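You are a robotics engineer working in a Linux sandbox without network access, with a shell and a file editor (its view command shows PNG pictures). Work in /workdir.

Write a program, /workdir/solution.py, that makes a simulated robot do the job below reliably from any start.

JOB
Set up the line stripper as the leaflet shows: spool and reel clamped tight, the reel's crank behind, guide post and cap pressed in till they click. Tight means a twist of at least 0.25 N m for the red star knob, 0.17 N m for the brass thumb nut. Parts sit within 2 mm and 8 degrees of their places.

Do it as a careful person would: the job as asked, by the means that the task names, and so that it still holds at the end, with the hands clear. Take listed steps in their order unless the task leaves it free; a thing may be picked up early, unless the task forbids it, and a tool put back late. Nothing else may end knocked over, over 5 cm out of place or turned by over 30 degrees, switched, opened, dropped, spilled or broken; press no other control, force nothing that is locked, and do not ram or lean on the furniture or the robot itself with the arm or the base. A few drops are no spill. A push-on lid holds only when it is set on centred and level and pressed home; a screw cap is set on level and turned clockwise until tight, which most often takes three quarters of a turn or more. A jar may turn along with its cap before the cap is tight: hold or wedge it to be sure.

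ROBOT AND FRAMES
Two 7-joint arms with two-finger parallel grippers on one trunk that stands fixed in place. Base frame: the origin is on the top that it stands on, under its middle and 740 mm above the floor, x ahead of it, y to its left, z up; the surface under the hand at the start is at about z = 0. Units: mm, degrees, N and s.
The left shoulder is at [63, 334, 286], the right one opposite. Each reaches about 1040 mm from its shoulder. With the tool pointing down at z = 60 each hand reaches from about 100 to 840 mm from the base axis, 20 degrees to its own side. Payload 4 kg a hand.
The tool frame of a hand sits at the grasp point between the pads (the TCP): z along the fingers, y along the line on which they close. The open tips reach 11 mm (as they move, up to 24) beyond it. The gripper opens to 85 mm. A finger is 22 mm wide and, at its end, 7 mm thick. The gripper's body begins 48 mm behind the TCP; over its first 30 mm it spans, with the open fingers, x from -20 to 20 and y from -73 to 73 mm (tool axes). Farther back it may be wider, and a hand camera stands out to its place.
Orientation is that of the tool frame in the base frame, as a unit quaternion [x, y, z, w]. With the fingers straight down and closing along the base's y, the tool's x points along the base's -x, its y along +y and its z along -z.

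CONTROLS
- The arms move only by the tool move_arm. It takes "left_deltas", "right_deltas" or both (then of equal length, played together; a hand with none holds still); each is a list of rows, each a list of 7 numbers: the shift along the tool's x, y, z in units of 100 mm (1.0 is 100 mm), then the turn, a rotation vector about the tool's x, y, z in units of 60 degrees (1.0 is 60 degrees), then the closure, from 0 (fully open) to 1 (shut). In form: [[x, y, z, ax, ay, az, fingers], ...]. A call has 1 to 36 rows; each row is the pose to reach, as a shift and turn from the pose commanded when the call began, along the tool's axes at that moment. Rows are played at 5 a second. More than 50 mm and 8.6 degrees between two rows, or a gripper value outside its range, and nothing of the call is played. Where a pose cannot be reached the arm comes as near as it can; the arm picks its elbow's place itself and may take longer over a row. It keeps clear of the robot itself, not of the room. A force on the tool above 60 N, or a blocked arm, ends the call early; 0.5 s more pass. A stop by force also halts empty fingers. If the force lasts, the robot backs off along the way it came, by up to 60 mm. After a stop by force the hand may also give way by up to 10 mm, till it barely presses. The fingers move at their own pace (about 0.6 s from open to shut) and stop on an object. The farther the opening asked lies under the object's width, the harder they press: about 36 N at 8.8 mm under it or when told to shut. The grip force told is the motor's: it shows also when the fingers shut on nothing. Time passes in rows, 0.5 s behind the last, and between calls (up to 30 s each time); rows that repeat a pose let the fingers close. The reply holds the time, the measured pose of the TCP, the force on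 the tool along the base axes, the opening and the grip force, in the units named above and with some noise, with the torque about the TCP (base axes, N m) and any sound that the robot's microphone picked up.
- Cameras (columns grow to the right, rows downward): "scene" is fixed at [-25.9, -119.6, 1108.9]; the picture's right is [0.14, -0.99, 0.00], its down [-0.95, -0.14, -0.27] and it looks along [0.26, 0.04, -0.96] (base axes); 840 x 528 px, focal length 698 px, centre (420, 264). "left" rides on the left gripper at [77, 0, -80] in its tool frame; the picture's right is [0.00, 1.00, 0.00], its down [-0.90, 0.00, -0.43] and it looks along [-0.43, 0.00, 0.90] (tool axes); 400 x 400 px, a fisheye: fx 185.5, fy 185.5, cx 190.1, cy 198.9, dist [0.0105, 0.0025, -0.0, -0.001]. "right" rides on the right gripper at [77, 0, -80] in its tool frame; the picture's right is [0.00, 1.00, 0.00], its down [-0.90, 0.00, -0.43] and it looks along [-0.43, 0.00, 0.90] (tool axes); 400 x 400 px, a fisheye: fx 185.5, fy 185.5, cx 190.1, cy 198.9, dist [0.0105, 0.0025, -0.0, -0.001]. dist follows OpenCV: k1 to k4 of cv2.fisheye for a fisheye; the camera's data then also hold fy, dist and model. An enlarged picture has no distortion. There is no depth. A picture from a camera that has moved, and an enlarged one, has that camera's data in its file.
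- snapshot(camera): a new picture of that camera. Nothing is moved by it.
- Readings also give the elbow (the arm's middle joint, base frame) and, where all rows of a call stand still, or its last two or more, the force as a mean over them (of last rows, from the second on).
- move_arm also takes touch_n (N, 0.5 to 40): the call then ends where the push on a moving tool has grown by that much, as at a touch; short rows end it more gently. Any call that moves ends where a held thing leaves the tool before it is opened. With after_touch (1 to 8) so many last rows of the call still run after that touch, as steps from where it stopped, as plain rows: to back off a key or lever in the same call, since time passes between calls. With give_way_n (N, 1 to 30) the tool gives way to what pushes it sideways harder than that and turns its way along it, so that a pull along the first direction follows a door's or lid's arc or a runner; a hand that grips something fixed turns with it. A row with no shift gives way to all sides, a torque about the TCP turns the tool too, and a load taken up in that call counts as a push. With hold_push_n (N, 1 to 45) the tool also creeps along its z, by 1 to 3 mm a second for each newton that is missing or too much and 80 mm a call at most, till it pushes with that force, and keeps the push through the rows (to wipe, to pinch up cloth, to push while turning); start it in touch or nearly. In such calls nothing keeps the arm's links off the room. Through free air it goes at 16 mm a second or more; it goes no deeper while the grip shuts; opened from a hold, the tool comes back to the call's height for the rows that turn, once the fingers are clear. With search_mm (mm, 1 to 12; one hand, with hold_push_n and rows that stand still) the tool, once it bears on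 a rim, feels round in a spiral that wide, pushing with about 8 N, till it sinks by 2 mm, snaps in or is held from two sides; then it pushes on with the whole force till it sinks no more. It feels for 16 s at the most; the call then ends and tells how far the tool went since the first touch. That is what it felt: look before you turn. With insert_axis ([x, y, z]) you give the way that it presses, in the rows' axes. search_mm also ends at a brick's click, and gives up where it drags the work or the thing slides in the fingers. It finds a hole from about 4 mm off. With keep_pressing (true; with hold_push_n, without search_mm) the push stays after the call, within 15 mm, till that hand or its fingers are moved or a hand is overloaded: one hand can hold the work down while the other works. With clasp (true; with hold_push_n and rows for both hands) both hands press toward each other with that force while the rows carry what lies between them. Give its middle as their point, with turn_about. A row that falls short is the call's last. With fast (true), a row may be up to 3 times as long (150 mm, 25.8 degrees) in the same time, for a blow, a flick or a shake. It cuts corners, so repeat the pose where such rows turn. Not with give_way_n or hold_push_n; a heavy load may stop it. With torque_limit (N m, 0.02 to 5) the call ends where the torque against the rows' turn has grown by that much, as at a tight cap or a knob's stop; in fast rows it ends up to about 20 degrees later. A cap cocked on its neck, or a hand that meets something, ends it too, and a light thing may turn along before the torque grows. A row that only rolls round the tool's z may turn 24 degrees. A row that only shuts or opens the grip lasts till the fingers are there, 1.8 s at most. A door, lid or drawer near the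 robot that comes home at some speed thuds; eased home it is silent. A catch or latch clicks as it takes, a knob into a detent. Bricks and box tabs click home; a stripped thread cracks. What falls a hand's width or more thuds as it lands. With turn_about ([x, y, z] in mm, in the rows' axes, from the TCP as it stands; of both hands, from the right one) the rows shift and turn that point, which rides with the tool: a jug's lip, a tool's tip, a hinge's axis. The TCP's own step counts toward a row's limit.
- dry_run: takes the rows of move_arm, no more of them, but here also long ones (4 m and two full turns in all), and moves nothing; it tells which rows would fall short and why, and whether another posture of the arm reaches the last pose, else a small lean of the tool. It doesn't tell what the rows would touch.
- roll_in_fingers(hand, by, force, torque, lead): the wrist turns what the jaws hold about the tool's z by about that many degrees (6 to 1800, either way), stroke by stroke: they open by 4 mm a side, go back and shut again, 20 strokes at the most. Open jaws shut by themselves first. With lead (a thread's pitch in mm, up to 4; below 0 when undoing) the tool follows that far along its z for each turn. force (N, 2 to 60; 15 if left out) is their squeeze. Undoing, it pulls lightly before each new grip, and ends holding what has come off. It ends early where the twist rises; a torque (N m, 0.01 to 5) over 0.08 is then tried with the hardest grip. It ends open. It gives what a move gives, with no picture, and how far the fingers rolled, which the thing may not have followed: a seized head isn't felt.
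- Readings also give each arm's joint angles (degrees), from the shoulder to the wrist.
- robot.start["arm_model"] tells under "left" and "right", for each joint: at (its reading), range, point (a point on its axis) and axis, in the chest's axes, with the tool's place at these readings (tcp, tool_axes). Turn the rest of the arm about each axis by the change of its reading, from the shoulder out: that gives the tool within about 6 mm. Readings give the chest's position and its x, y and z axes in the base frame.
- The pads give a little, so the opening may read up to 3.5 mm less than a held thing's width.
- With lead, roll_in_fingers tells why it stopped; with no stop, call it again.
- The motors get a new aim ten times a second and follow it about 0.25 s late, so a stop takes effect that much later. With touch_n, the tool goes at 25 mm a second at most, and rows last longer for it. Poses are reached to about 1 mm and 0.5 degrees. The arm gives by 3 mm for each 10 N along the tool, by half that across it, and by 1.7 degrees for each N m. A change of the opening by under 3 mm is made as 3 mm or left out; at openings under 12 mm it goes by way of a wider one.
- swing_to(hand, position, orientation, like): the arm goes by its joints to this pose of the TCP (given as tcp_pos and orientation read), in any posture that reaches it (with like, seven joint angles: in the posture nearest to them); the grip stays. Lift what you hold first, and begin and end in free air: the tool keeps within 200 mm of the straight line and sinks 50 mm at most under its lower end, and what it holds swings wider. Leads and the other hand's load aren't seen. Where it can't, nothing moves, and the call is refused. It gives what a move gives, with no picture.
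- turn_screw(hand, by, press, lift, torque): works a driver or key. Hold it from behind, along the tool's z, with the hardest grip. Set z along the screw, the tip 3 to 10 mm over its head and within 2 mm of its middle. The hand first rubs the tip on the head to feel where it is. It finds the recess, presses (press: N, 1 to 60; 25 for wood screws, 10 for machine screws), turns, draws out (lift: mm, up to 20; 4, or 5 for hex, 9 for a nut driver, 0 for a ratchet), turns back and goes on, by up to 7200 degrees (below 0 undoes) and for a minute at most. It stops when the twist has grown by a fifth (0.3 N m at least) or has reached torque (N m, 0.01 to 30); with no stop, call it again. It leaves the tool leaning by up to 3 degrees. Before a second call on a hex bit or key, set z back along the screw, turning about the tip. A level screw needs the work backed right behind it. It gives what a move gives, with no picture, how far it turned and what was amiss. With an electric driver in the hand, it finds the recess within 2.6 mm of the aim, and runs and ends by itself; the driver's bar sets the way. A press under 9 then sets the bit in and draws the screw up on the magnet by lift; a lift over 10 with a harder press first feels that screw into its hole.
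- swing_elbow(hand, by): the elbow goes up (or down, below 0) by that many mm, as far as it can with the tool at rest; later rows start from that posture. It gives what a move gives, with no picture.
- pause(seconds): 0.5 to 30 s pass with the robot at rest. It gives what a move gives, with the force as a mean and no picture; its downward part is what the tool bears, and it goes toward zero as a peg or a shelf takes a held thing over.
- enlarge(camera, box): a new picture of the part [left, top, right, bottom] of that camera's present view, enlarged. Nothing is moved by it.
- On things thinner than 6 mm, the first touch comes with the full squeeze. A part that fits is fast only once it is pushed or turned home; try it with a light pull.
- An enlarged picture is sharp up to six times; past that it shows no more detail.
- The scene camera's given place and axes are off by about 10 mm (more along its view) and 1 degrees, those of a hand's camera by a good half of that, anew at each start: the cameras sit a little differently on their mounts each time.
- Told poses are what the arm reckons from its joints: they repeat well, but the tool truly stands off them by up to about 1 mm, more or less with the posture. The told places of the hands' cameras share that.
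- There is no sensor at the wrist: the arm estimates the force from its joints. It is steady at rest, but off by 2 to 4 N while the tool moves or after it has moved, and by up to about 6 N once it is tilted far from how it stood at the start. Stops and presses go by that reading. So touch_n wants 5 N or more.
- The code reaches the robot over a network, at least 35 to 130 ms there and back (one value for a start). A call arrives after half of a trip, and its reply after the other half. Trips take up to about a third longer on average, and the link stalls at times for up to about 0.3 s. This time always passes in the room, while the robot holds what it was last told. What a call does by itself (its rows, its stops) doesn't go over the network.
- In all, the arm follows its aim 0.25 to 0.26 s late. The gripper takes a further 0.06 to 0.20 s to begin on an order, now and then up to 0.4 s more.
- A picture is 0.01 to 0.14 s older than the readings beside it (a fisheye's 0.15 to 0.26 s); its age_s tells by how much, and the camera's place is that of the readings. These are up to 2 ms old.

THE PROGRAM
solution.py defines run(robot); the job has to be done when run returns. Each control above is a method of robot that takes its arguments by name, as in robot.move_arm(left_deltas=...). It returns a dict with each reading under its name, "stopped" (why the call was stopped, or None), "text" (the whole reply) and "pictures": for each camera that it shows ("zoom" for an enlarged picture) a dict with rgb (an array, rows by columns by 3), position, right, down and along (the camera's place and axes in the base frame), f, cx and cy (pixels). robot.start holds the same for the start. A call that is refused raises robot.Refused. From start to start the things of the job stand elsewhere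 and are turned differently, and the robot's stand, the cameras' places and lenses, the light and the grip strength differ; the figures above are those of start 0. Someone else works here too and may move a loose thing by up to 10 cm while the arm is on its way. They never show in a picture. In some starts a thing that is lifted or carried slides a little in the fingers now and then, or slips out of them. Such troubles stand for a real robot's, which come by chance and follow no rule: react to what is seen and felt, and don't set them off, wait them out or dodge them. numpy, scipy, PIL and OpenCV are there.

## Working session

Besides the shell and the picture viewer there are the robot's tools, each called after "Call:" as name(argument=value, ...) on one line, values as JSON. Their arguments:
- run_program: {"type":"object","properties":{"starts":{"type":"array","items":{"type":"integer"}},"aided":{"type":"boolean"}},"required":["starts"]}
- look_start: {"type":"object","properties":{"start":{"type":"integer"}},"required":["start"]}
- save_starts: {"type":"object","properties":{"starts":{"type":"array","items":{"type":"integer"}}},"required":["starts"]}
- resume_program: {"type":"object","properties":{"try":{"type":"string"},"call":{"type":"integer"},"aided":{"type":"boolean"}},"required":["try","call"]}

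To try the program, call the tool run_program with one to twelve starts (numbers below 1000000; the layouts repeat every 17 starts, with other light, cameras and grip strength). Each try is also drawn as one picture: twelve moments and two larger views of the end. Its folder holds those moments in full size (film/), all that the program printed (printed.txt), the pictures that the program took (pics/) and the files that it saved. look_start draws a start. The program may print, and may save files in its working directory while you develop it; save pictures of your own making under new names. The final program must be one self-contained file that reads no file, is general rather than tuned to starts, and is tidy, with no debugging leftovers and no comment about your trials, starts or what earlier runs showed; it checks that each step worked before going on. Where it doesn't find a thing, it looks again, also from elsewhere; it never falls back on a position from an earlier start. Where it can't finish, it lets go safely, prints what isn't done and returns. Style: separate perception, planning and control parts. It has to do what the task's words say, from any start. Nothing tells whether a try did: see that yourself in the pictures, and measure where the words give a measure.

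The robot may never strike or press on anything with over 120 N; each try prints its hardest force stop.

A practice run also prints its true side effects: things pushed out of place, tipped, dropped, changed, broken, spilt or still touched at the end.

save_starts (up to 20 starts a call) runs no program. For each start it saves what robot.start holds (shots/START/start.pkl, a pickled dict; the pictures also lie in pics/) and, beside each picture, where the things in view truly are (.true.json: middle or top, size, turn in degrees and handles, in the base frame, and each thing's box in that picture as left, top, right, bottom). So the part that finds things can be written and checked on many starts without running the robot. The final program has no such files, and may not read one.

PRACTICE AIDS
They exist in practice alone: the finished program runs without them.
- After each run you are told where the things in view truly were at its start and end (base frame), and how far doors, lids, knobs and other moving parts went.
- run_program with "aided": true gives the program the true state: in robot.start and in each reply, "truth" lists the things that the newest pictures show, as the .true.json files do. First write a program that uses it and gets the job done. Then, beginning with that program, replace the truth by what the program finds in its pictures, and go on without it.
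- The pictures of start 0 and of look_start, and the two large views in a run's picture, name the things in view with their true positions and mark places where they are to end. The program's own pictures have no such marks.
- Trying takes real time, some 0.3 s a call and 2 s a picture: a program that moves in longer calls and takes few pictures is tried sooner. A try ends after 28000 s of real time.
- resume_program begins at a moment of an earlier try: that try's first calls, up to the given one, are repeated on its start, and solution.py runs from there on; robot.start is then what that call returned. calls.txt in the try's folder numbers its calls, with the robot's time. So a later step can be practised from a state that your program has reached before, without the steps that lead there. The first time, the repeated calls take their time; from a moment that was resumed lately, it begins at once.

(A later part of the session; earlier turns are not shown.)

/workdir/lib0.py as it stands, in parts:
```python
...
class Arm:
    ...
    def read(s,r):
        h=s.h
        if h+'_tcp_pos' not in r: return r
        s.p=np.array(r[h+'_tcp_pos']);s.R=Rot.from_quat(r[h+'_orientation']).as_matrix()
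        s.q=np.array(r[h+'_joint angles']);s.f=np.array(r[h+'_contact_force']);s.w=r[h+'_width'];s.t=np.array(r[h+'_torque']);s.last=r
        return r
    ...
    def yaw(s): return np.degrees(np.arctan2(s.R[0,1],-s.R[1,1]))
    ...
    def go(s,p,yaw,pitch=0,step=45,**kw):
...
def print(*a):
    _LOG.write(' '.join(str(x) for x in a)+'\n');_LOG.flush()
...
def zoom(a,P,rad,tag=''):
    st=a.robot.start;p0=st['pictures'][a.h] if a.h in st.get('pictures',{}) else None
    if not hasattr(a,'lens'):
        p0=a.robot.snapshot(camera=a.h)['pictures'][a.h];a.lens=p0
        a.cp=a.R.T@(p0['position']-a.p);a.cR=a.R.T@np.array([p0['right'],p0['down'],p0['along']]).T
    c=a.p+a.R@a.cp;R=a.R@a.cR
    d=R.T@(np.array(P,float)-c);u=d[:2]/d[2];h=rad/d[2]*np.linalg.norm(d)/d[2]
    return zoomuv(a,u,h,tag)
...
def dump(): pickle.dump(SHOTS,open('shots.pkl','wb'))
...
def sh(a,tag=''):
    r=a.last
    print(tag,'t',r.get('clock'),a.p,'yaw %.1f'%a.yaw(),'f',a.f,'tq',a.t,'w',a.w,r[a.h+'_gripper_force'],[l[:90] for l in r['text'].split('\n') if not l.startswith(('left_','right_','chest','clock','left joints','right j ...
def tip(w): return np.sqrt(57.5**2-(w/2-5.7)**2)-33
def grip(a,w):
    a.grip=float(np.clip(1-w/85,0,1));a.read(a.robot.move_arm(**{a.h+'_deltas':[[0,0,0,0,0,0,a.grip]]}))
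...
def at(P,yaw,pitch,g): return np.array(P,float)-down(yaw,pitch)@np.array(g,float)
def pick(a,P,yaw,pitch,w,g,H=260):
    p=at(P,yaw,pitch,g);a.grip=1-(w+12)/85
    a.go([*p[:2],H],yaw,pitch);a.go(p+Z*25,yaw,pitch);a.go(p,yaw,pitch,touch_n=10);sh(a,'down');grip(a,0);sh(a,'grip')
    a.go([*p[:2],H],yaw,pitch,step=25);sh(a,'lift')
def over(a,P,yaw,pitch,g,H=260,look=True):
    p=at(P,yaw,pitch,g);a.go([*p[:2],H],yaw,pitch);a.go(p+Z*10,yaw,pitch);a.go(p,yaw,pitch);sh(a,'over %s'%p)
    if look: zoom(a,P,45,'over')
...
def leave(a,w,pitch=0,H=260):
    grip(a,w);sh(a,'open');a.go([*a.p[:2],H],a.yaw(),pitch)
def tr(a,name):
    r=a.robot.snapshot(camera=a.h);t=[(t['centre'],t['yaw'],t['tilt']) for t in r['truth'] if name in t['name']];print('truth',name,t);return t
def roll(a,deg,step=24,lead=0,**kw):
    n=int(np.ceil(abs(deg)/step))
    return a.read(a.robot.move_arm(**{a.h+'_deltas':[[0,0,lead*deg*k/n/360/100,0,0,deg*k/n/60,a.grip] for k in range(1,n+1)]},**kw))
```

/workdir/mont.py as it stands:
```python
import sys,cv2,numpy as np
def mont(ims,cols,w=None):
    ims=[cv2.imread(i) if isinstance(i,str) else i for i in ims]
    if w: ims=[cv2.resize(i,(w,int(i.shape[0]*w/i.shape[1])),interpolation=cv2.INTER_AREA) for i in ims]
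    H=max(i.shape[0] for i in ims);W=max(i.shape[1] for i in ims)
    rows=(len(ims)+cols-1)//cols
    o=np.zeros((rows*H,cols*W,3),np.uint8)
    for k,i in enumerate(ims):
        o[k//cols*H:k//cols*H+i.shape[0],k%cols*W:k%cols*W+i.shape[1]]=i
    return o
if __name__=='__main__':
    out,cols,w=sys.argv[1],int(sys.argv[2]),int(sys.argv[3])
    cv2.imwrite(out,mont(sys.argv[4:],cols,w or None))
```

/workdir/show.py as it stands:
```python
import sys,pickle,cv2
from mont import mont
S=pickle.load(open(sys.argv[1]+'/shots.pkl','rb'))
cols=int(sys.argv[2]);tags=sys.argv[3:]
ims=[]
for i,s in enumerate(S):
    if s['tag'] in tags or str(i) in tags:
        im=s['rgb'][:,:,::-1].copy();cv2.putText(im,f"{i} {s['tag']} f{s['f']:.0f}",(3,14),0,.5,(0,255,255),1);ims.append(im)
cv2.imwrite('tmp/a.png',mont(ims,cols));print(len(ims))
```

```bash
cd /workdir; d=$(ls -d runs/* | tail -1); echo $d; cut -c1-135 $d/log.txt | grep -v '^\(down\|open\|lift\|over\)' | awk '!/^r t/ || (c++%2==0)'; wc -l $d/calls.txt; python3 show.py $d 5 held over
```

```text
runs/012_start2
home t 15.6 p [ 380.2 -330.2  380.4] yaw 150.3 q [ 13.5   0.5  13.8  92.5   0.1  87.  150.6] f [-1.4  0.2 -0.5] tq [ 0.05 -0.09  0.03] 
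grip t 22.4 [434.8  70.8 109.9] yaw 120.1 f [ 0.8 -0.2  1.2] tq [-0.01  0.08 -0.02] w 6.8 38.6 []
touch t 29.1 [330.2  50.2 117.1] yaw 90.0 f [-0.1  2.4  1.9] tq [-0.17  0.16  0.04] w 6.8 38.8 ['stopped in row 8 (right hand): the for
truth post [([330.0, 50.0, 72.0], -120.0, 0)]
push 20 t 30.9 [330.6  52.5 116.5] yaw 90.2 f [-2.3  1.  19.8] tq [-0.34  0.22  0.05] w 6.8 38.8 []
truth post [([331.0, 51.0, 72.0], -121.0, 2)]
push 30 t 32.8 [330.   50.7 115.2] yaw 90.1 f [-4.8 -5.3 29.2] tq [-0.27  0.36  0.04] w 6.8 38.8 ['heard: snap']
truth post [([330.0, 50.0, 71.0], -122.0, 0)]
grip t 41.7 [ 417.4 -213.9   27.8] yaw 90.1 f [-0.9  1.5  2. ] tq [-0.03  0.07  0.07] w 30.0 38.5 []
touch t 51.5 [329.6  50.3 118.8] yaw 90.0 f [1.2 1.3 2.7] tq [-0.15  0.14  0.06] w 30.0 38.4 ['stopped in row 1 (right hand): the force
truth guide roller [([330.0, 50.0, 101.0], 42.0, 0)]
grip t 59.2 [ 405.8 -159.8   28.4] yaw 89.9 f [-0.9  0.   2.6] tq [ 0.08 -0.03  0.14] w 17.6 39.2 []
touch t 67.8 [330.   50.  141.6] yaw 90.0 f [0.9 0.3 1.5] tq [ 0.07 -0.05  0.1 ] w 17.6 39.3 ['stopped in row 7 (right hand): the force
truth cap [([330.0, 50.0, 121.0], -58.0, 0)]
touch t 72.9 [329.4  50.  152.2] yaw 90.0 f [1.9 1.  0.6] tq [-0.19  0.34  0.16] w 0.0 29.3 ['stopped in row 7 (right hand): the force 
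push 10 t 74.6 [329.5  50.  151.8] yaw 89.9 f [ 0.3 -1.2  9.5] tq [-0.24  0.35  0.17] w 0.0 29.4 []
truth cap [([330.0, 51.0, 121.0], -58.0, 0)]
push 20 t 76.5 [329.7  50.1 150.7] yaw 89.9 f [-2.  -5.1 20.1] tq [-0.15  0.31  0.14] w 0.0 28.8 ['heard: snap']
truth cap [([330.0, 50.0, 120.0], -58.0, 1)]
grip t 86.0 [ 581.8 -346.3  120. ] yaw 32.9 f [0.8 2.2 0.3] tq [-0.05  0.12 -0.01] w 25.9 38.5 []
touch t 96.3 [ 260.3 -104.4  132.2] yaw 179.8 f [ 0.4 -0.2 -0.2] tq [0.01 0.08 0.2 ] w 25.9 38.8 ['stopped in row 7 (right hand): the f
truth reel [([277.0, -105.0, 71.0], -90.0, 0)]
truth reel [([277.0, -105.0, 71.0], -90.0, 0)]
grip t 110.2 [ 428.7 -316.9   35.8] yaw -91.1 f [0.7 2.2 0. ] tq [-0.19  0.29  0.12] w 0.0 31.6 []
touch t 118.3 [ 260.9 -186.5   70.9] yaw -89.8 f [ 2.1 -0.5 -0.9] tq [0.09 0.39 0.15] w 0.0 31.3 ['stopped in row 4 (right hand): the f
truth foot [([370.0, -334.0, 15.0], -92.0, 0), ([428.0, -413.0, 15.0], -91.0, 0)]
grip t 128.0 [ 320.5 -245.6   27.9] yaw -89.8 f [1.  0.8 0.1] tq [-0.18  0.1  -0.09] w 24.4 39.0 []
touch t 135.3 [ 260.  -187.2   74.1] yaw -44.8 f [2.  1.2 1.2] tq [-0.15  0.18  0.03] w 24.4 39.0 ['stopped in row 7 (right hand): the 
truth nut [([260.0, -187.0, 53.0], 33.0, 1), ([313.0, -93.0, 19.0], -124.0, 0)]
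r t 136.2 [ 260.  -187.1   73.8] yaw -60.1 f [0.5 0.7 1. ] tq [-0.02  0.15  0.15] w 24.4 38.8 []
r t 137.7 [ 260.3 -186.7   73.2] yaw -90.0 f [-0.2  1.1 -1.4] tq [0.12 0.12 0.09] w 24.4 38.6 []
r t 139.3 [ 260.2 -186.    74. ] yaw -120.3 f [ 0.5  2.6 -0.8] tq [-0.12  0.07  0.1 ] w 24.4 38.6 []
truth nut [([260.0, -187.0, 51.0], -57.0, 0), ([313.0, -93.0, 19.0], -124.0, 0)]
r t 144.8 [ 260.1 -187.    73.4] yaw -59.7 f [ 0.5 -2.4  1.1] tq [ 0.08 -0.1  -0.06] w 24.4 38.6 []
r t 146.4 [ 260.  -186.9   73.4] yaw -89.7 f [ 1.2 -2.4  0.6] tq [0.02 0.17 0.01] w 24.4 38.8 []
r t 147.9 [ 260.  -186.9   73.2] yaw -120.3 f [-0.3 -4.   0.7] tq [ 0.23 -0.01  0.09] w 24.4 38.8 []
truth nut [([260.0, -187.0, 51.0], -147.0, 0), ([313.0, -93.0, 19.0], -124.0, 0)]
r t 153.6 [ 259.7 -186.4   73.9] yaw -59.7 f [-0.6  0.5  1. ] tq [-0.2   0.04  0.03] w 24.4 38.6 []
r t 155.1 [ 259.9 -186.4   73.8] yaw -90.0 f [-0.7 -0.1  0.4] tq [ 0.01 -0.08  0.06] w 24.4 39.1 []
r t 156.7 [ 260.2 -186.5   73.8] yaw -119.8 f [0.6 2.  1.1] tq [-0.46  0.02  0.18] w 24.4 38.6 []
truth nut [([260.0, -187.0, 50.0], 123.0, 0), ([313.0, -93.0, 19.0], -124.0, 0)]
r t 162.4 [ 259.8 -186.7   74.1] yaw -29.8 f [ 1.8  0.9 -0.4] tq [-0.18  0.34  0.03] w 24.4 38.5 []
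r t 164.1 [ 259.8 -186.8   74.2] yaw 0.3 f [-3.2  0.1  0.9] tq [0.2  0.09 0.09] w 24.4 39.0 []
r t 165.6 [ 259.9 -186.8   74.2] yaw 30.5 f [-1.1  0.3  0.3] tq [-0.13  0.34  0.33] w 24.4 38.5 []
r t 167.5 [ 259.9 -186.9   74.3] yaw 60.4 f [0.5 0.1 2.9] tq [-0.22  0.47  0.15] w 24.4 38.7 []
133 runs/012_start2/calls.txt
9
```

View /workdir/tmp/a.png

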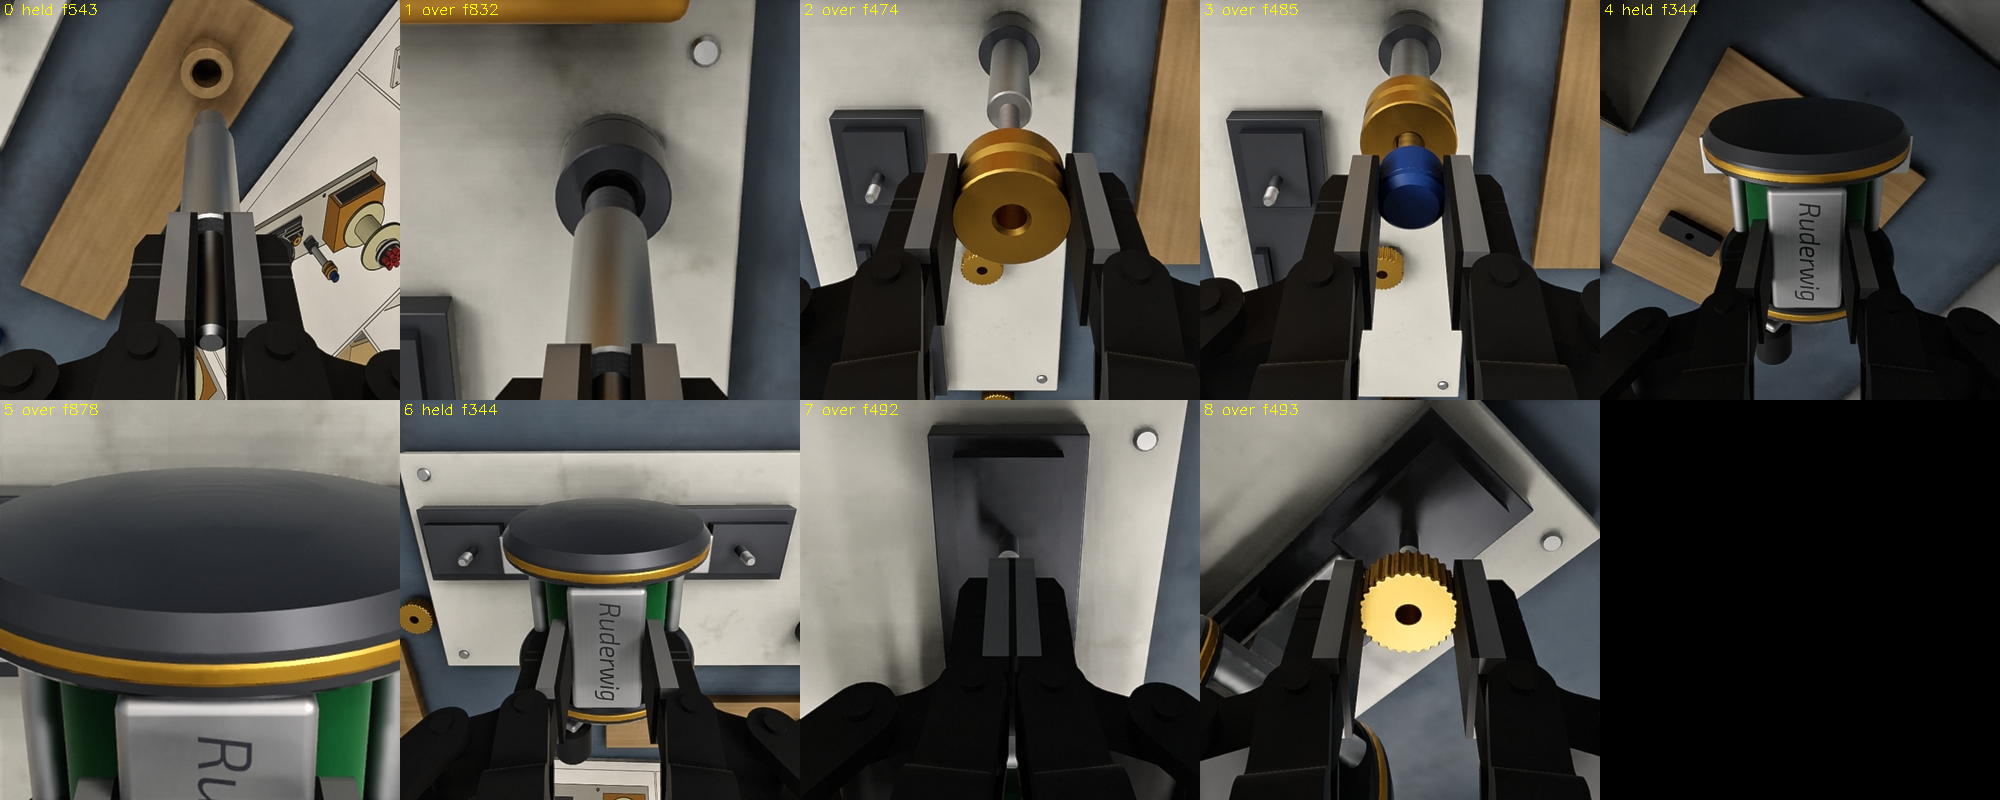

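```bash
cd /workdir; awk '$2>97 && $2<104' runs/012_start2/calls.txt | tr '\n' ';'; cat > t.py <<'EOF'
def run(robot):
    a=Arm(robot,'right');a.grip=.5
    try:
        g=[0,0,tip(22)-3.5]
        pick(a,[428,-413,15],-91,0,22,g,200);over(a,[260,-187,55],-90,0,g,200);a.go(at([260,-187,31],-90,0,g),-90,0,step=3,touch_n=6);sh(a,'touch');tr(a,'foot');leave(a,32,0,200)
        g=[0,0,tip(25)-3]
        pick(a,[320,-245,7],-90,0,25,g,150);over(a,[260,-187,57],0,0,g,150);a.go(at([260,-187,45],0,0,g),0,0,step=1,touch_n=6);sh(a,'touch');tr(a,'nut')
        for k in range(14):
            roll(a,180,lead=1);sh(a,'r');t=tr(a,'nut')
            grip(a,31);roll(a,-180);sh(a,'b');grip(a,0)
            if t[0][0][2]<45.5: break
        for k in range(3):
            for j in range(9):
                roll(a,20,step=5,lead=1);t0=a.t[2];hd=a.last.get('heard');a.read(robot.pause(seconds=.5))
                r=robot.snapshot(camera='right');t=[(t['centre'][2],t['yaw']) for t in r['truth'] if ('nut' in t['name'] or 'foot' in t['name']) and t['centre'][2]>30]
                print('yaw %.1f'%a.yaw(),t0,a.t[2],a.w,t,hd)
            grip(a,31);sh(a,'open');roll(a,-180);grip(a,0);sh(a,'regrip')
        a.read(robot.roll_in_fingers(hand='right',by=60,lead=1,torque=.25));sh(a,'rif')
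        zoom(a,a.p+a.R@g,45,'held')
    finally: dump()
EOF
cat lib0.py t.py > solution.py
```

```text
69 97.4 s move_arm;70 98.5 s move_arm;71 98.6 s snapshot;
```

Call:
resume_program(try="012_start2", call=70, aided=true)

```text
start 2: the program ran to its end; ended at 315 s after 172 calls; force stops 0; side effects: none; picture: runs/013_start2/film.png
truly, at the start (base frame, mm): silver drive plate middle [232.0, 308.0, 15.0], turned -18.0 degrees; cream take-up spool middle [412.0, 307.0, 48.0], turned -13.0 degrees; black clamp disc middle [292.0, 468.0, 15.0], turned -21.0 degrees; brass guide roller middle [418.0, -214.0, 10.0], turned 42.0 degrees; small braid reel middle [568.0, -356.0, 59.0], turned 123.0 degrees; black foot clamp middle [429.0, -317.0, 15.0], turned -91.0 degrees; black foot clamp middle [428.0, -413.0, 15.0], turned -91.0 degrees; red star knob middle [457.0, 471.0, 10.0], turned 47.0 degrees; steel guide post middle [435.0, 70.0, 65.0], turned -90.0 degrees; blue roller cap middle [406.0, -160.0, 8.0], turned -58.0 degrees; brass thumb nut middle [320.0, -245.0, 7.0], turned -13.0 degrees; brass thumb nut middle [313.0, -93.0, 19.0], turned -124.0 degrees; leaflet middle [588.0, -22.0, 133.0], turned -93.0 degrees; parts board middle [435.0, 0.0, 15.0], turned -90.0 degrees; parts board middle [470.0, -366.0, 8.0], turned -91.0 degrees
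truly, at the end (base frame, mm): silver drive plate middle [232.0, 308.0, 15.0], turned -18.0 degrees; cream take-up spool middle [412.0, 307.0, 48.0], turned -13.0 degrees; black clamp disc middle [292.0, 468.0, 15.0], turned -21.0 degrees; brass guide roller middle [330.0, 50.0, 101.0], turned 42.0 degrees; small braid reel middle [277.0, -104.0, 71.0], turned -90.0 degrees; black foot clamp middle [429.0, -317.0, 15.0], turned -91.0 degrees; black foot clamp middle [374.0, -384.0, 15.0], turned -90.0 degrees; red star knob middle [457.0, 471.0, 10.0], turned 47.0 degrees; steel guide post middle [330.0, 50.0, 71.0], turned -122.0 degrees; blue roller cap middle [330.0, 50.0, 120.0], turned -58.0 degrees; brass thumb nut middle [260.0, -187.0, 45.0], turned 77.0 degrees; brass thumb nut middle [313.0, -93.0, 19.0], turned -124.0 degrees; parts board middle [435.0, 0.0, 15.0], turned -90.0 degrees; parts board middle [470.0, -366.0, 8.0], turned -91.0 degrees; parts board middle [331.0, 404.0, 5.0], turned -74.0 degrees; leaflet middle [588.0, -22.0, 133.0], turned -93.0 degrees
```

```bash
cd /workdir; d=$(ls -d runs/* | tail -1); echo $d; sed 's/, (\[313.*//' $d/log.txt | cut -c1-230 | grep -v '^\(down\|lift\|over\|b t\)' | awk '!/^(r t|truth nut)/ || (c++%6<2)'; wc -l $d/calls.txt
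```

```text
runs/013_start2
grip t 110.0 [ 428.7 -412.7   36.5] yaw -91.0 f [1.2 1.5 0.3] tq [-0.04  0.35  0.11] w 0.0 31.2 []
touch t 117.9 [ 260.8 -185.8   70.8] yaw -90.4 f [ 1.7 -0.2  0.2] tq [0.24 0.33 0.1 ] w 0.0 31.1 ['stopped in row 4 (right hand): the force on the tool changed by as much as was asked; the ']
truth foot [([429.0, -317.0, 15.0], -91.0, 0), ([374.0, -384.0, 15.0], -90.0, 0)]
open t 119.1 [ 260.8 -185.8   70.8] yaw -89.9 f [ 1.6  1.4 -0.5] tq [0.1  0.28 0.06] w 31.9 0.1 []
grip t 125.7 [ 319.8 -244.2   28.5] yaw -90.5 f [0.5 0.7 2.3] tq [-0.07  0.13 -0.01] w 24.4 39.0 []
touch t 134.5 [ 260.  -186.6   72.8] yaw -0.1 f [0.3 0.8 0.6] tq [-0.05  0.17  0.26] w 24.4 38.8 ['stopped in row 7 (right hand): the force on the tool changed by as much as was asked; the ']
truth nut [([260.0, -187.0, 51.0], 77.0, 0)
r t 137.4 [ 259.8 -186.6   72.5] yaw -179.9 f [-0.3  0.7 -0.5] tq [-0.14  0.1   0.23] w 24.4 39.1 []
truth nut [([260.0, -187.0, 49.0], -104.0, 0)
r t 161.1 [ 260.4 -186.6   70.8] yaw 179.9 f [1.2 0.4 1.2] tq [-0.22  0.16  0.03] w 24.8 39.2 []
truth nut [([260.0, -187.0, 48.0], 76.0, 0)
r t 184.7 [ 259.8 -186.7   69.6] yaw 179.7 f [ 1.6 -0.1  1.8] tq [-0.03  0.2  -0.11] w 24.8 39.0 []
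truth nut [([260.0, -187.0, 46.0], -104.0, 0)
r t 207.9 [ 259.4 -186.5   68. ] yaw 179.7 f [ 2.  -1.4  1.4] tq [ 0.17  0.31 -0.08] w 24.8 38.8 []
yaw -20.0 0.12 0.09 24.8 [(45.0, -124.0)] None
yaw -40.0 -0.03 -0.06 24.8 [(45.0, -144.0)] None
yaw -60.3 0.07 0.05 24.8 [(45.0, -165.0)] None
yaw -80.0 0.0 -0.02 24.8 [(45.0, 176.0)] None
yaw -100.1 -0.03 -0.03 24.8 [(45.0, 156.0)] None
yaw -120.0 0.1 0.09 24.8 [(45.0, 136.0)] None
yaw -140.1 0.07 0.04 24.8 [(45.0, 116.0)] None
yaw -160.1 0.25 0.24 24.8 [(45.0, 96.0)] None
yaw -179.9 0.34 0.32 24.4 [(45.0, 78.0)] None
open t 244.2 [ 259.8 -186.6   66.6] yaw -179.9 f [ 0.7  0.7 -0.5] tq [0.   0.2  0.13] w 31.6 0.1 []
regrip t 248.2 [ 260.1 -186.8   66.5] yaw -0.0 f [1.3 0.9 0.5] tq [-0.18  0.02  0.18] w 24.4 39.5 []
yaw -20.1 0.24 0.22 24.8 [(45.0, 77.0)] None
yaw -39.8 0.32 0.26 24.8 [(45.0, 77.0)] None
yaw -59.9 0.16 0.16 24.8 [(45.0, 77.0)] None
yaw -79.9 0.15 0.11 24.8 [(45.0, 77.0)] None
yaw -99.5 0.27 0.24 24.8 [(45.0, 77.0)] None
yaw -119.6 0.35 0.3 24.8 [(45.0, 77.0)] None
yaw -139.5 0.38 0.29 24.8 [(45.0, 77.0)] None
yaw -159.9 0.17 0.13 24.4 [(45.0, 77.0)] None
yaw -179.8 0.21 0.19 24.4 [(45.0, 77.0)] None
open t 272.5 [ 260.1 -186.7   65.6] yaw 179.7 f [ 0.9 -0.1  0.1] tq [0.04 0.21 0.01] w 31.6 0.1 []
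regrip t 276.4 [ 260.3 -186.9   65.8] yaw 0.2 f [ 0.1 -0.5 -1.3] tq [-0.2   0.06  0.18] w 24.4 38.8 []
yaw -20.0 0.14 0.11 24.8 [(45.0, 77.0)] None
yaw -39.8 0.23 0.17 24.8 [(45.0, 77.0)] None
yaw -59.7 0.09 0.05 24.8 [(45.0, 77.0)] None
yaw -79.7 0.22 0.23 24.8 [(45.0, 77.0)] None
yaw -99.7 0.3 0.27 24.8 [(45.0, 77.0)] None
yaw -119.7 0.27 0.21 24.8 [(45.0, 77.0)] None
yaw -139.4 0.41 0.33 24.8 [(45.0, 77.0)] None
yaw -160.1 0.17 0.14 24.4 [(45.0, 77.0)] None
yaw 180.0 0.22 0.18 24.4 [(45.0, 77.0)] None
open t 300.4 [ 260.2 -186.9   64.3] yaw 180.0 f [1.6 1.3 1. ] tq [-0.15  0.35  0.04] w 31.6 0.0 []
regrip t 304.1 [ 260.  -186.7   65.1] yaw -0.2 f [ 1.4 -0.6  1.4] tq [-0.25  0.25  0.21] w 24.4 38.7 []
rif t 315.2 [ 260.  -186.8   65. ] yaw -3.2 f [1.6 1.8 0.8] tq [-0.09  0.32  0.1 ] w 37.6 0.1 ['fingers rolled: 1.0', 'strokes: 2', 'stopped: the twist at the wrist rose to the torque asked for']
242 runs/013_start2/calls.txt
```

```bash
cd /workdir
mkdir -p src; cat > src/a_geometry.py <<'EOF'
"""Sets up the line stripper as its leaflet shows.

Parts of the program: geometry and models, perception, planning, control, and the job itself.
Lengths are in mm, angles in degrees; a pose is a 4 x 4 matrix in the base frame.
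"""
import itertools
from dataclasses import dataclass
from functools import cached_property, lru_cache

import cv2
import numpy as np
from scipy.optimize import least_squares
from scipy.spatial.transform import Rotation

# ======================================================================================
# Geometry
# ======================================================================================

UP = np.array([0.0, 0.0, 1.0])


def pose(at=(0, 0, 0), yaw=0.0, pitch=0.0, roll=0.0):
    result = np.eye(4)
    if yaw or pitch or roll:
        result[:3, :3] = Rotation.from_euler("ZYX", [yaw, pitch, roll], degrees=True).as_matrix()
    result[:3, 3] = at
    return result


def twist(shift, turn):
    """The pose made of a shift and a rotation vector."""
    result = pose(shift)
    result[:3, :3] = Rotation.from_rotvec(turn, degrees=True).as_matrix()
    return result


def inverse(frame):
    result = np.eye(4)
    result[:3, :3] = frame[:3, :3].T
    result[:3, 3] = -frame[:3, 3] @ frame[:3, :3]
    return result


def apply(frame, points):
    return np.asarray(points, float) @ frame[:3, :3].T + frame[:3, 3]


def shifted(frame, by):
    return pose(by) @ frame


def turn_of(frame):
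    return Rotation.from_matrix(frame[:3, :3]).as_rotvec(degrees=True)


def length(vectors):
    return np.linalg.norm(vectors, axis=-1)


def unit(vectors):
    return vectors / np.maximum(length(vectors), 1e-9)[..., None]


def wrap(angle, period=360):
    return (angle + period / 2) % period - period / 2


def bearing(vector):
    return float(np.degrees(np.arctan2(vector[1], vector[0])))


def heading(angle):
    angle = np.radians(angle)
    return np.stack([np.cos(angle), np.sin(angle), 0 * angle], axis=-1)


def angle_between(a, b):
    return float(np.degrees(np.arccos(np.clip(unit(a) @ unit(b), -1, 1))))


def tilt_of(frame):
    return angle_between(frame[:3, 2], UP)


def lean_of(axis):
    """The rotation vector that takes the vertical to this axis."""
    return unit(np.array([-axis[1], axis[0], 0.0])) * angle_between(axis, UP)


def yaw_of(frame):
    """The turn about the vertical that is left once the frame's lean is taken out."""
    return bearing([frame[0, 0] + frame[1, 1], frame[1, 0] - frame[0, 1]])


def grid(*axes):
    return np.stack(np.meshgrid(*axes, indexing="ij"), axis=-1).reshape(-1, len(axes)).astype(float)


def spread(half, step):
    """The middles of equal pieces of -half..half, each at most a step long."""
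    count = max(1, int(np.ceil(2 * half / step)))
    return (np.arange(count) + 0.5) * 2 * half / count - half


class Solids:
    """A set of boxes and cylinders, each given by its frame and its half sizes."""

    def __init__(self, frames=(), halves=(), rounds=(), bevels=()):
        self.frames = np.reshape(frames, (-1, 4, 4))
        self.halves = np.reshape(halves, (-1, 3)).astype(float)
        self.rounds = np.array(rounds, bool)
        self.bevels = np.array(bevels, float)

    def _fields(self):
        return self.frames, self.halves, self.rounds, self.bevels

    def __add__(self, other):
        return Solids(*(np.concatenate(pair) for pair in zip(self._fields(), other._fields())))

    def __iter__(self):
        return zip(*self._fields())

    def only(self, chosen):
        return Solids(*(field[chosen] for field in self._fields()))

    def moved(self, frame):
        return Solids(frame @ self.frames, self.halves, self.rounds, self.bevels)

    def _local(self, points):
        return (np.reshape(points, (1, -1, 3)) - self.frames[:, None, :3, 3]) @ self.frames[:, :3, :3]

    def _distances(self, points):
        local = self._local(points)
        beyond = np.abs(local) - self.halves[:, None]
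        beyond[self.rounds, :, 0] = length(local[self.rounds, :, :2]) - self.halves[self.rounds, :1]
        beyond[self.rounds, :, 1] = -1e6
        deepest = np.maximum(np.maximum(beyond[..., 0], beyond[..., 1]), beyond[..., 2])
        return length(np.maximum(beyond, 0)) + np.minimum(deepest, 0)

    def distance(self, points):
        """Each point's distance from the nearest solid, negative inside it."""
        return self._distances(points).min(axis=0, initial=1e6)

    def near(self, points, radius):
        return self.only(self._distances(points).min(axis=1) < radius)

    def hide(self, eye, points):
        """For each point, whether a solid stands between it and the eye."""
        start = self._local(eye)
        way = self._local(points) - start + 1e-9
        halves = self.halves[:, None] - 0.3
        first, second = (-halves - start) / way, (halves - start) / way
        enter, leave = np.minimum(first, second), np.maximum(first, second)
        start, way = start[self.rounds, :, :2], way[self.rounds, :, :2]
        speed = (way ** 2).sum(axis=-1)
        nearest = -(start * way).sum(axis=-1) / speed
        chord = nearest ** 2 - ((start ** 2).sum(axis=-1) - halves[self.rounds, :, 0] ** 2) / speed
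        chord = np.sign(chord) * np.sqrt(np.abs(chord))
        enter[self.rounds, :, :2] = (nearest - chord)[..., None]
        leave[self.rounds, :, :2] = (nearest + chord)[..., None]
        return (enter.max(axis=-1, initial=0) < leave.min(axis=-1, initial=1)).any(axis=0)


def joined(many):
    return sum(many, Solids())


def box(x, y, z):
    """A box from its three ranges; a single number stands for minus to plus that much."""
    ends = np.array([(-span, span) if np.isscalar(span) else sorted(span) for span in (x, y, z)])
    return Solids([pose(ends.mean(axis=1))], [np.ptp(ends, axis=1) / 2], [False], [0])


def cylinder(radius, z, at=(0, 0), bevel=0.0):
    halves = (radius, radius, abs(z[1] - z[0]) / 2)
    return Solids([pose((*at, np.mean(z)))], [halves], [True], [bevel])


def drum(radius, y, at, bevel=0.0):
    """A cylinder along y, whose axis goes through at = (x, z)."""
    return cylinder(radius, y, (at[0], -at[1]), bevel).moved(pose(roll=-90))


class Edges:
    """Samples of edges: the point, the tangent and the normals of the two faces that meet there.

    A smooth sample lies on a round face and shows only where it is on the outline.
    """

    def __init__(self, points, tangents, first, second, smooth=False):
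        self.points = np.asarray(points, float)
        self.tangents, self.first, self.second = (
            np.broadcast_to(vectors, self.points.shape) for vectors in (tangents, first, second))
        self.smooth = np.broadcast_to(smooth, len(self.points))

    def _fields(self):
        return self.points, self.tangents, self.first, self.second, self.smooth

    @staticmethod
    def join(many):
        return Edges(*(np.concatenate(fields) for fields in zip(*(one._fields() for one in many))))

    def only(self, chosen):
        return Edges(*(field[chosen] for field in self._fields()))

    def moved(self, frame):
        turn = frame[:3, :3].T
        return Edges(apply(frame, self.points), self.tangents @ turn, self.first @ turn,
                     self.second @ turn, self.smooth)

    def facing(self, eye):
        sight = eye - self.points
        first, second = (sight * self.first).sum(axis=1) > 0, (sight * self.second).sum(axis=1) > 0
        return self.only(np.where(self.smooth, first ^ second, first | second))


def rim_edges(radius, z, step, slopes=(0, 0)):
    """A circle about z; slopes are the angles of its two faces' normals, from up to outward."""
    outward = heading(np.degrees(spread(np.pi, min(0.5, step / radius))))
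    normals = [outward * np.sin(slope) + UP * np.cos(slope) for slope in np.radians(slopes)]
    return Edges(outward * radius + UP * z, np.cross(UP, outward), *normals)


def cylinder_edges(halves, bevel, step):
    radius, _, half = halves
    rims = [(radius, half, (0, 90)), (radius, -half, (90, 180))]
    if bevel:
        rims = [(radius - bevel, half, (0, 45)), (radius, half - bevel, (45, 90)),
                (radius, bevel - half, (90, 135)), (radius - bevel, -half, (135, 180))]
    angles, heights = grid(np.arange(0, 360, 15), spread(half - bevel, step)).T
    sides = Edges(heading(angles) * radius + np.outer(heights, UP), UP,
                  heading(angles - 7.5), heading(angles + 7.5), True)
    return Edges.join([rim_edges(r, z, step, slopes) for r, z, slopes in rims] + [sides])


def box_edges(halves, step):
    edges = []
    for along, first, second in itertools.product(range(3), (-1, 1), (-1, 1)):
        axes = np.roll(np.eye(3), -along, axis=0) * [[1], [first], [second]]
        points = np.outer(spread(halves[along], step), axes[0]) + (axes[1] + axes[2]) * halves
        edges.append(Edges(points, *axes))
    return Edges.join(edges)


def face_points(halves, is_round, step):
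    """Points spread over the faces of one solid, with their normals."""
    points, normals = [], []
    for axis, side in itertools.product([2] if is_round else range(3), (-1, 1)):
        face = grid(*([side * half] if k == axis else spread(half, step) for k, half in enumerate(halves)))
        if is_round:
            face = face[length(face[:, :2]) < 0.9 * halves[0]]
        points.append(face)
        normals.append(np.tile(side * np.eye(3)[axis], (len(face), 1)))
    if is_round:
        angles, heights = grid(np.degrees(spread(np.pi, step / halves[0])), spread(halves[2], step)).T
        points.append(heading(angles) * halves[0] + np.outer(heights, UP))
        normals.append(heading(angles))
    normals = np.concatenate(normals)
    return Edges(np.concatenate(points), normals, normals, normals)


@dataclass(frozen=True)
class Hole:
    """The mouth of a round or square hole in a level face."""
    width: float
    at: tuple
    square: bool = False
    below: bool = False

    def edges(self, step):
        if self.square:
            side = Edges(grid([self.width / 2], spread(self.width / 2, step / 2), [0]), (0, 1, 0), UP, UP)
            mouth = Edges.join([side.moved(pose(yaw=yaw)) for yaw in (0, 90, 180, 270)])
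        else:
            mouth = rim_edges(self.width / 2, 0, step / 2)
        return mouth.moved(pose(self.at, roll=180 * self.below))


def through(width, height, square=False):
    return Hole(width, (0, 0, height), square), Hole(width, (0, 0, 0), square, below=True)


@dataclass(eq=False)
class Shape:
    """What a thing looks like. Its origin is under its middle, as it stands upright."""
    solids: Solids
    colour: str
    step: float                 # spacing of its edge samples
    period: float = 0           # the turn about z after which it looks the same; 0 if it is round
    holes: tuple = ()
    painted: tuple = None       # which solids have the colour, if not all

    @cached_property
    def edges(self):
        edges = Edges.join([
            (cylinder_edges(halves, bevel, self.step) if is_round else box_edges(halves, self.step)).moved(frame)
            for frame, halves, is_round, bevel in self.solids])
        covered = sum(self.solids.distance(edges.points + 0.4 * (a * edges.first + b * edges.second)) < -0.1
                      for a, b in ((1, -1), (-1, 1), (1, 1)))
        square = np.abs((edges.first * edges.second).sum(axis=1)) < 0.1
        real = np.where(square, covered % 2 == 0, self.solids.distance(edges.points) > -0.1)
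        return Edges.join([edges.only(real)] + [hole.edges(self.step) for hole in self.holes])

    @cached_property
    def skin(self):
        """Points of the faces that have the shape's colour."""
        solids = self.solids if self.painted is None else self.solids.only(list(self.painted))
        skin = Edges.join([face_points(halves, is_round, 2 * self.step).moved(frame)
                           for frame, halves, is_round, _ in solids])
        bare = self.solids.distance(skin.points + 0.4 * skin.first) > 0
        for hole in self.holes:
            bare &= length(skin.points - hole.at) > 0.7 * hole.width
        return skin.only(bare)

    @cached_property
    def middle(self):
        return (self.edges.points.min(axis=0) + self.edges.points.max(axis=0)) / 2

    @cached_property
    def radius(self):
        return float(length(self.edges.points - self.middle).max())

    def lowest(self, frame):
        return float((self.edges.points @ frame[2, :3]).min() + frame[2, 3])

EOF
cat > src/b_models.py <<'EOF'

# ======================================================================================
# Models: the stripper, its parts, the furniture and the robot
# ======================================================================================

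SHAFT, SOCKET, CRADLE = (0, 155), (45, 50), (-25, -105)
STUDS = ((-25, -23), (-25, -187))

STRIPPER = Shape(
    joined([box(60, (96, 214), (12, 57)), box(80, (-230, 225), (0, 12)),
            cylinder(14, (57, 60), SHAFT), box(6, (149, 161), (60, 148)), cylinder(5, (148, 171), SHAFT, 1),
            cylinder(14, (12, 36), SOCKET), box((-49, -1), (-220, 10), (12, 22)),
            box((-41, -9), (-41, 7), (22, 28)), box((-41, -9), (-217, -169), (22, 28)),
            box((-42, -37), (-135, -75), (22, 28)), box((-13, -8), (-135, -75), (22, 28)),
            *(cylinder(3, (28, 47), stud, 1) for stud in STUDS)]),
    "brass", 6, 360, (Hole(15.4, (*SOCKET, 36)),), painted=(0,))
TABLE = Shape(box(400, 600, (-2, 0)), "slate", 25, 180)
LEAFLET = Shape(box(1.5, 210, (0, 326)).moved(pose((-95, 0, 1), pitch=36)), "white", 12, 360)
WIDE_BOARD = Shape(box(125, 100, (0, 10)), "wood", 8, 180)
NARROW_BOARD = Shape(box(28, 105, (0, 10)) + cylinder(12, (10, 30), (0, 70)), "wood", 5, 360)

TABLE_FROM_STRIPPER = (15, 0, 0)
LEAFLET_FROM_TABLE = (294, 0, 0)
LEAFLET_STAND = box((0, 110), 210, (0, 130))
BOARD_RAILS = joined(box((side * x, side * (x + 5)), 30, (10, 16)) for side in (-1, 1) for x in (33, 62))
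ROOM = joined([box(900, 1500, (-100, 0)), box((400, 600), 1500, (0, 1500)),
               box(900, (-800, -600), (0, 1500)), box(400, (640, 1200), (0, 130)),
               box((180, 400), (640, 1200), (0, 280))])


@dataclass(frozen=True)
class Handle:
    """Where a part may be pinched: along a stretch of a line parallel to its z axis."""
    width: float
    z: tuple
    yaws: tuple = tuple(range(0, 360, 15))


@dataclass(eq=False)
class Kind:
    """A kind of part, and how it goes onto the stripper."""
    name: str
    shape: Shape
    handle: Handle
    entry: float                # how far above its seat it first meets the stripper
    reversible: bool = False    # the same both ways up
    slants: tuple = (0, 10, 20)  # angles between the fingers and its axis at which it may be fitted
    stays_up: float = 0         # how far above its seat it rests until it is pressed or screwed
    lead: float = 0             # of its thread
    tight: float = 0            # the twist that it needs, N m
    clicks: bool = False


def star_knob():
    lobe = cylinder(5, (0.5, 15.5), (17, 0)) + box((6, 17), 5, (0.5, 15.5))
    return cylinder(10.5, (0, 16)) + joined(lobe.moved(pose(yaw=yaw)) for yaw in range(0, 360, 60))


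def braid_reel():
    return joined([drum(27, (-26, 26), (0, 56)), box(62, 11.5, (0, 6)), box(13, 26, (83, 95)),
                   *(drum(42, (side * 26, side * 35), (0, 56)) for side in (-1, 1)),
                   *(drum(38, (side * 35, side * 39), (0, 56)) for side in (-1, 1)),
                   *(drum(2.7, (-26, 26), (side * 31, 72)) for side in (-1, 1)),
                   drum(9, (39, 48), (-3, 38)), drum(9, (51, 73), (16, 75), 2)])


QUARTERS = (0, 90, 180, 270)
PLATE = Kind("silver drive plate", Shape(cylinder(28, (0, 10), bevel=0.7), "white", 3, 90, through(13, 10, True)),
             Handle(56, (0, 10), QUARTERS), entry=111, reversible=True, slants=(25, 32, 40))
SPOOL = Kind("cream take-up spool",
             Shape(joined([cylinder(52, (0, 4)), cylinder(25, (4, 64)), cylinder(52, (64, 68)), cylinder(17, (68, 80))]),
                   "cream", 4, 90, through(13, 80, True)),
             Handle(34, (68, 80), QUARTERS), entry=101)
DISC = Kind("black clamp disc", Shape(cylinder(28, (0, 10), bevel=1), "black", 3, 0, through(13.3, 10)),
            Handle(56, (0, 10)), entry=21, reversible=True)
KNOB = Kind("red star knob", Shape(star_knob(), "red", 2.5, 60, through(10.5, 16)),
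            Handle(39.5, (0, 16), tuple(range(0, 360, 60))), entry=11, reversible=True,
            stays_up=9, lead=1.5, tight=0.25)
POST = Kind("steel guide post",
            Shape(joined([cylinder(6, (0, 18)), cylinder(8, (18, 72.5)), cylinder(3.5, (72.5, 105))]), "steel", 2.5),
            Handle(16, (46, 72)), entry=18, stays_up=1.5, clicks=True)
ROLLER = Kind("brass guide roller",
              Shape(joined([cylinder(15, (0, 6)), cylinder(12.5, (6, 14)), cylinder(15, (14, 20))]),
                    "brass", 2, 0, through(10, 20)),
              Handle(30, (0, 20)), entry=33, reversible=True)
CAP = Kind("blue roller cap",
           Shape(cylinder(9, (0, 13)) + cylinder(7, (13, 15)), "blue", 1.5, 0, (Hole(9, (0, 0, 0), below=True),)),
           Handle(18, (0, 13)), entry=11, stays_up=1.5, clicks=True)
REEL = Kind("small braid reel", Shape(braid_reel(), "green", 4, 360, painted=(0,)),
            Handle(26, (83, 95), (90, 270)), entry=7)
CLAMP = Kind("black foot clamp", Shape(box(28, 11, (0, 10)), "black", 2.5, 180, through(9, 10)),
             Handle(22, (0, 10), (0, 180)), entry=19, reversible=True)
NUT = Kind("brass thumb nut", Shape(cylinder(12.3, (0, 14)), "brass", 2, 0, through(6.8, 14)),
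           Handle(24.5, (0, 14)), entry=9, reversible=True, stays_up=7, lead=1.0, tight=0.17)

# The leaflet's steps: each part, and its seat in the stripper's frame.
STEPS = ((PLATE, pose((*SHAFT, 60))), (SPOOL, pose((*SHAFT, 70))), (DISC, pose((*SHAFT, 150))),
         (KNOB, pose((*SHAFT, 160))), (POST, pose((*SOCKET, 18))), (ROLLER, pose((*SOCKET, 90.6))),
         (CAP, pose((*SOCKET, 112.3))), (REEL, pose((*CRADLE, 22), -90)),
         *((CLAMP, pose((*stud, 28), -90)) for stud in STUDS),
         *((NUT, pose((*stud, 38))) for stud in STUDS))

SHOULDERS = {"left": np.array([60.0, 330.0, 286.0]), "right": np.array([60.0, -330.0, 286.0])}
SIDES = {"left": 1, "right": -1}
UPPER_ARM, FOREARM, HAND_LENGTH, FULL_OPENING = 421.0, 314.0, 309.5, 85.0
TRUNK = joined([*(cylinder(52, (0, 340), shoulder[:2]) for shoulder in SHOULDERS.values()),
                cylinder(55, (0, 100), (-5, 0)), box((-130, 65), 30, (95, 125)), box((-130, 20), 30, (125, 900))])


def tip_reach(opening):
    """How far the fingertips stand beyond the TCP at this opening."""
    return float(np.sqrt(57.5 ** 2 - (opening / 2 - 5.7) ** 2)) - 33.0


@lru_cache(maxsize=None)
def hand_solids(opening):
    """The hand in the tool frame, as (solids, the room to be kept round them) from the tips back."""
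    def link(half_width, start, end):
        along = np.subtract(end, start)
        return box(half_width, (-4, length(along) + 4), 6).moved(pose((0, *start), roll=bearing(along)))

    def both(solids):
        return solids + solids.moved(pose(yaw=180))

    y, tip = opening / 2, tip_reach(opening)
    swing = np.arcsin(37 / 57.5) - np.arcsin((y - 5.7) / 57.5) - 0.126
    elbow = (30.6 + 31.8 * np.cos(swing), -83.5 + 31.8 * np.sin(swing))
    inner, outer = (y + 7.5, tip - 44.5), (y + 25.5, tip - 51)
    pads = box(11, (y, y + 7), (tip - 37.5, tip))
    links = joined([box(7.5, (y + 7, y + 12), (tip - 44, tip - 6)), link(19, (13.2, -77.5), inner),
                    link(13, inner, outer), link(13, outer, elbow), link(13, elbow, (30.6, -83.5))])
    body = joined([box(15, 27, (-70, -48)), box(15, 42, (-98, -70)), cylinder(40, (-230, -98)),
                   box((-57, -33), 17, (-120, -82)), box(14, 15, 13).moved(pose((81, 0, -98), pitch=-25)),
                   box((37, 68), 8, (-126, -106)), box((37, 79), 48, (-165, -132))])
    return (both(pads), 1.0), (both(links), 1.5), (body, 5.0)


@lru_cache(maxsize=None)
def hand_points(opening):
    """Points all over the hand, and the room that each needs."""
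    points, margins = [], []
    for (solids, margin), step in zip(hand_solids(opening), (6, 10, 13)):
        for frame, halves, is_round, _ in solids:
            if is_round:
                surface = face_points(halves, True, step).points
            else:
                surface = grid(*(np.linspace(-half, half, int(2 * half / step) + 2) for half in halves))
                surface = surface[np.isclose(np.abs(surface), halves).any(axis=1)]
            points.append(apply(frame, surface))
            margins.append(np.full(len(surface), margin))
    return np.concatenate(points), np.concatenate(margins)


@dataclass(eq=False)
class Thing:
    shape: Shape
    frame: np.ndarray
    kind: Kind = None
    fitted: bool = False

    @property
    def middle(self):
        return apply(self.frame, self.shape.middle)

    @property
    def solids(self):
        return self.shape.solids.moved(self.frame)


class World:
    """What has been found so far, and where."""

    def __init__(self):
        self.things = []
        self.stripper = None
        self.table = None

    def loose(self, kind=None):
        return [thing for thing in self.things
                if thing.kind and not thing.fitted and kind in (None, thing.kind)]

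    def screens(self, *without):
        """All that may stand between a camera and a thing."""
        return TRUNK + joined(thing.solids for thing in self.things if thing not in without)

    def obstacles(self, *without):
        """All that a hand has to keep clear of."""
        extras = {LEAFLET: LEAFLET_STAND}
        room = ROOM.moved(self.table.frame) if self.table else box(2000, 2000, (-100, 270))
        return joined([self.screens(*without), room,
                       *(extras[thing.shape].moved(thing.frame) for thing in self.things if thing.shape in extras)])

EOF
```

```text
(no output)
```

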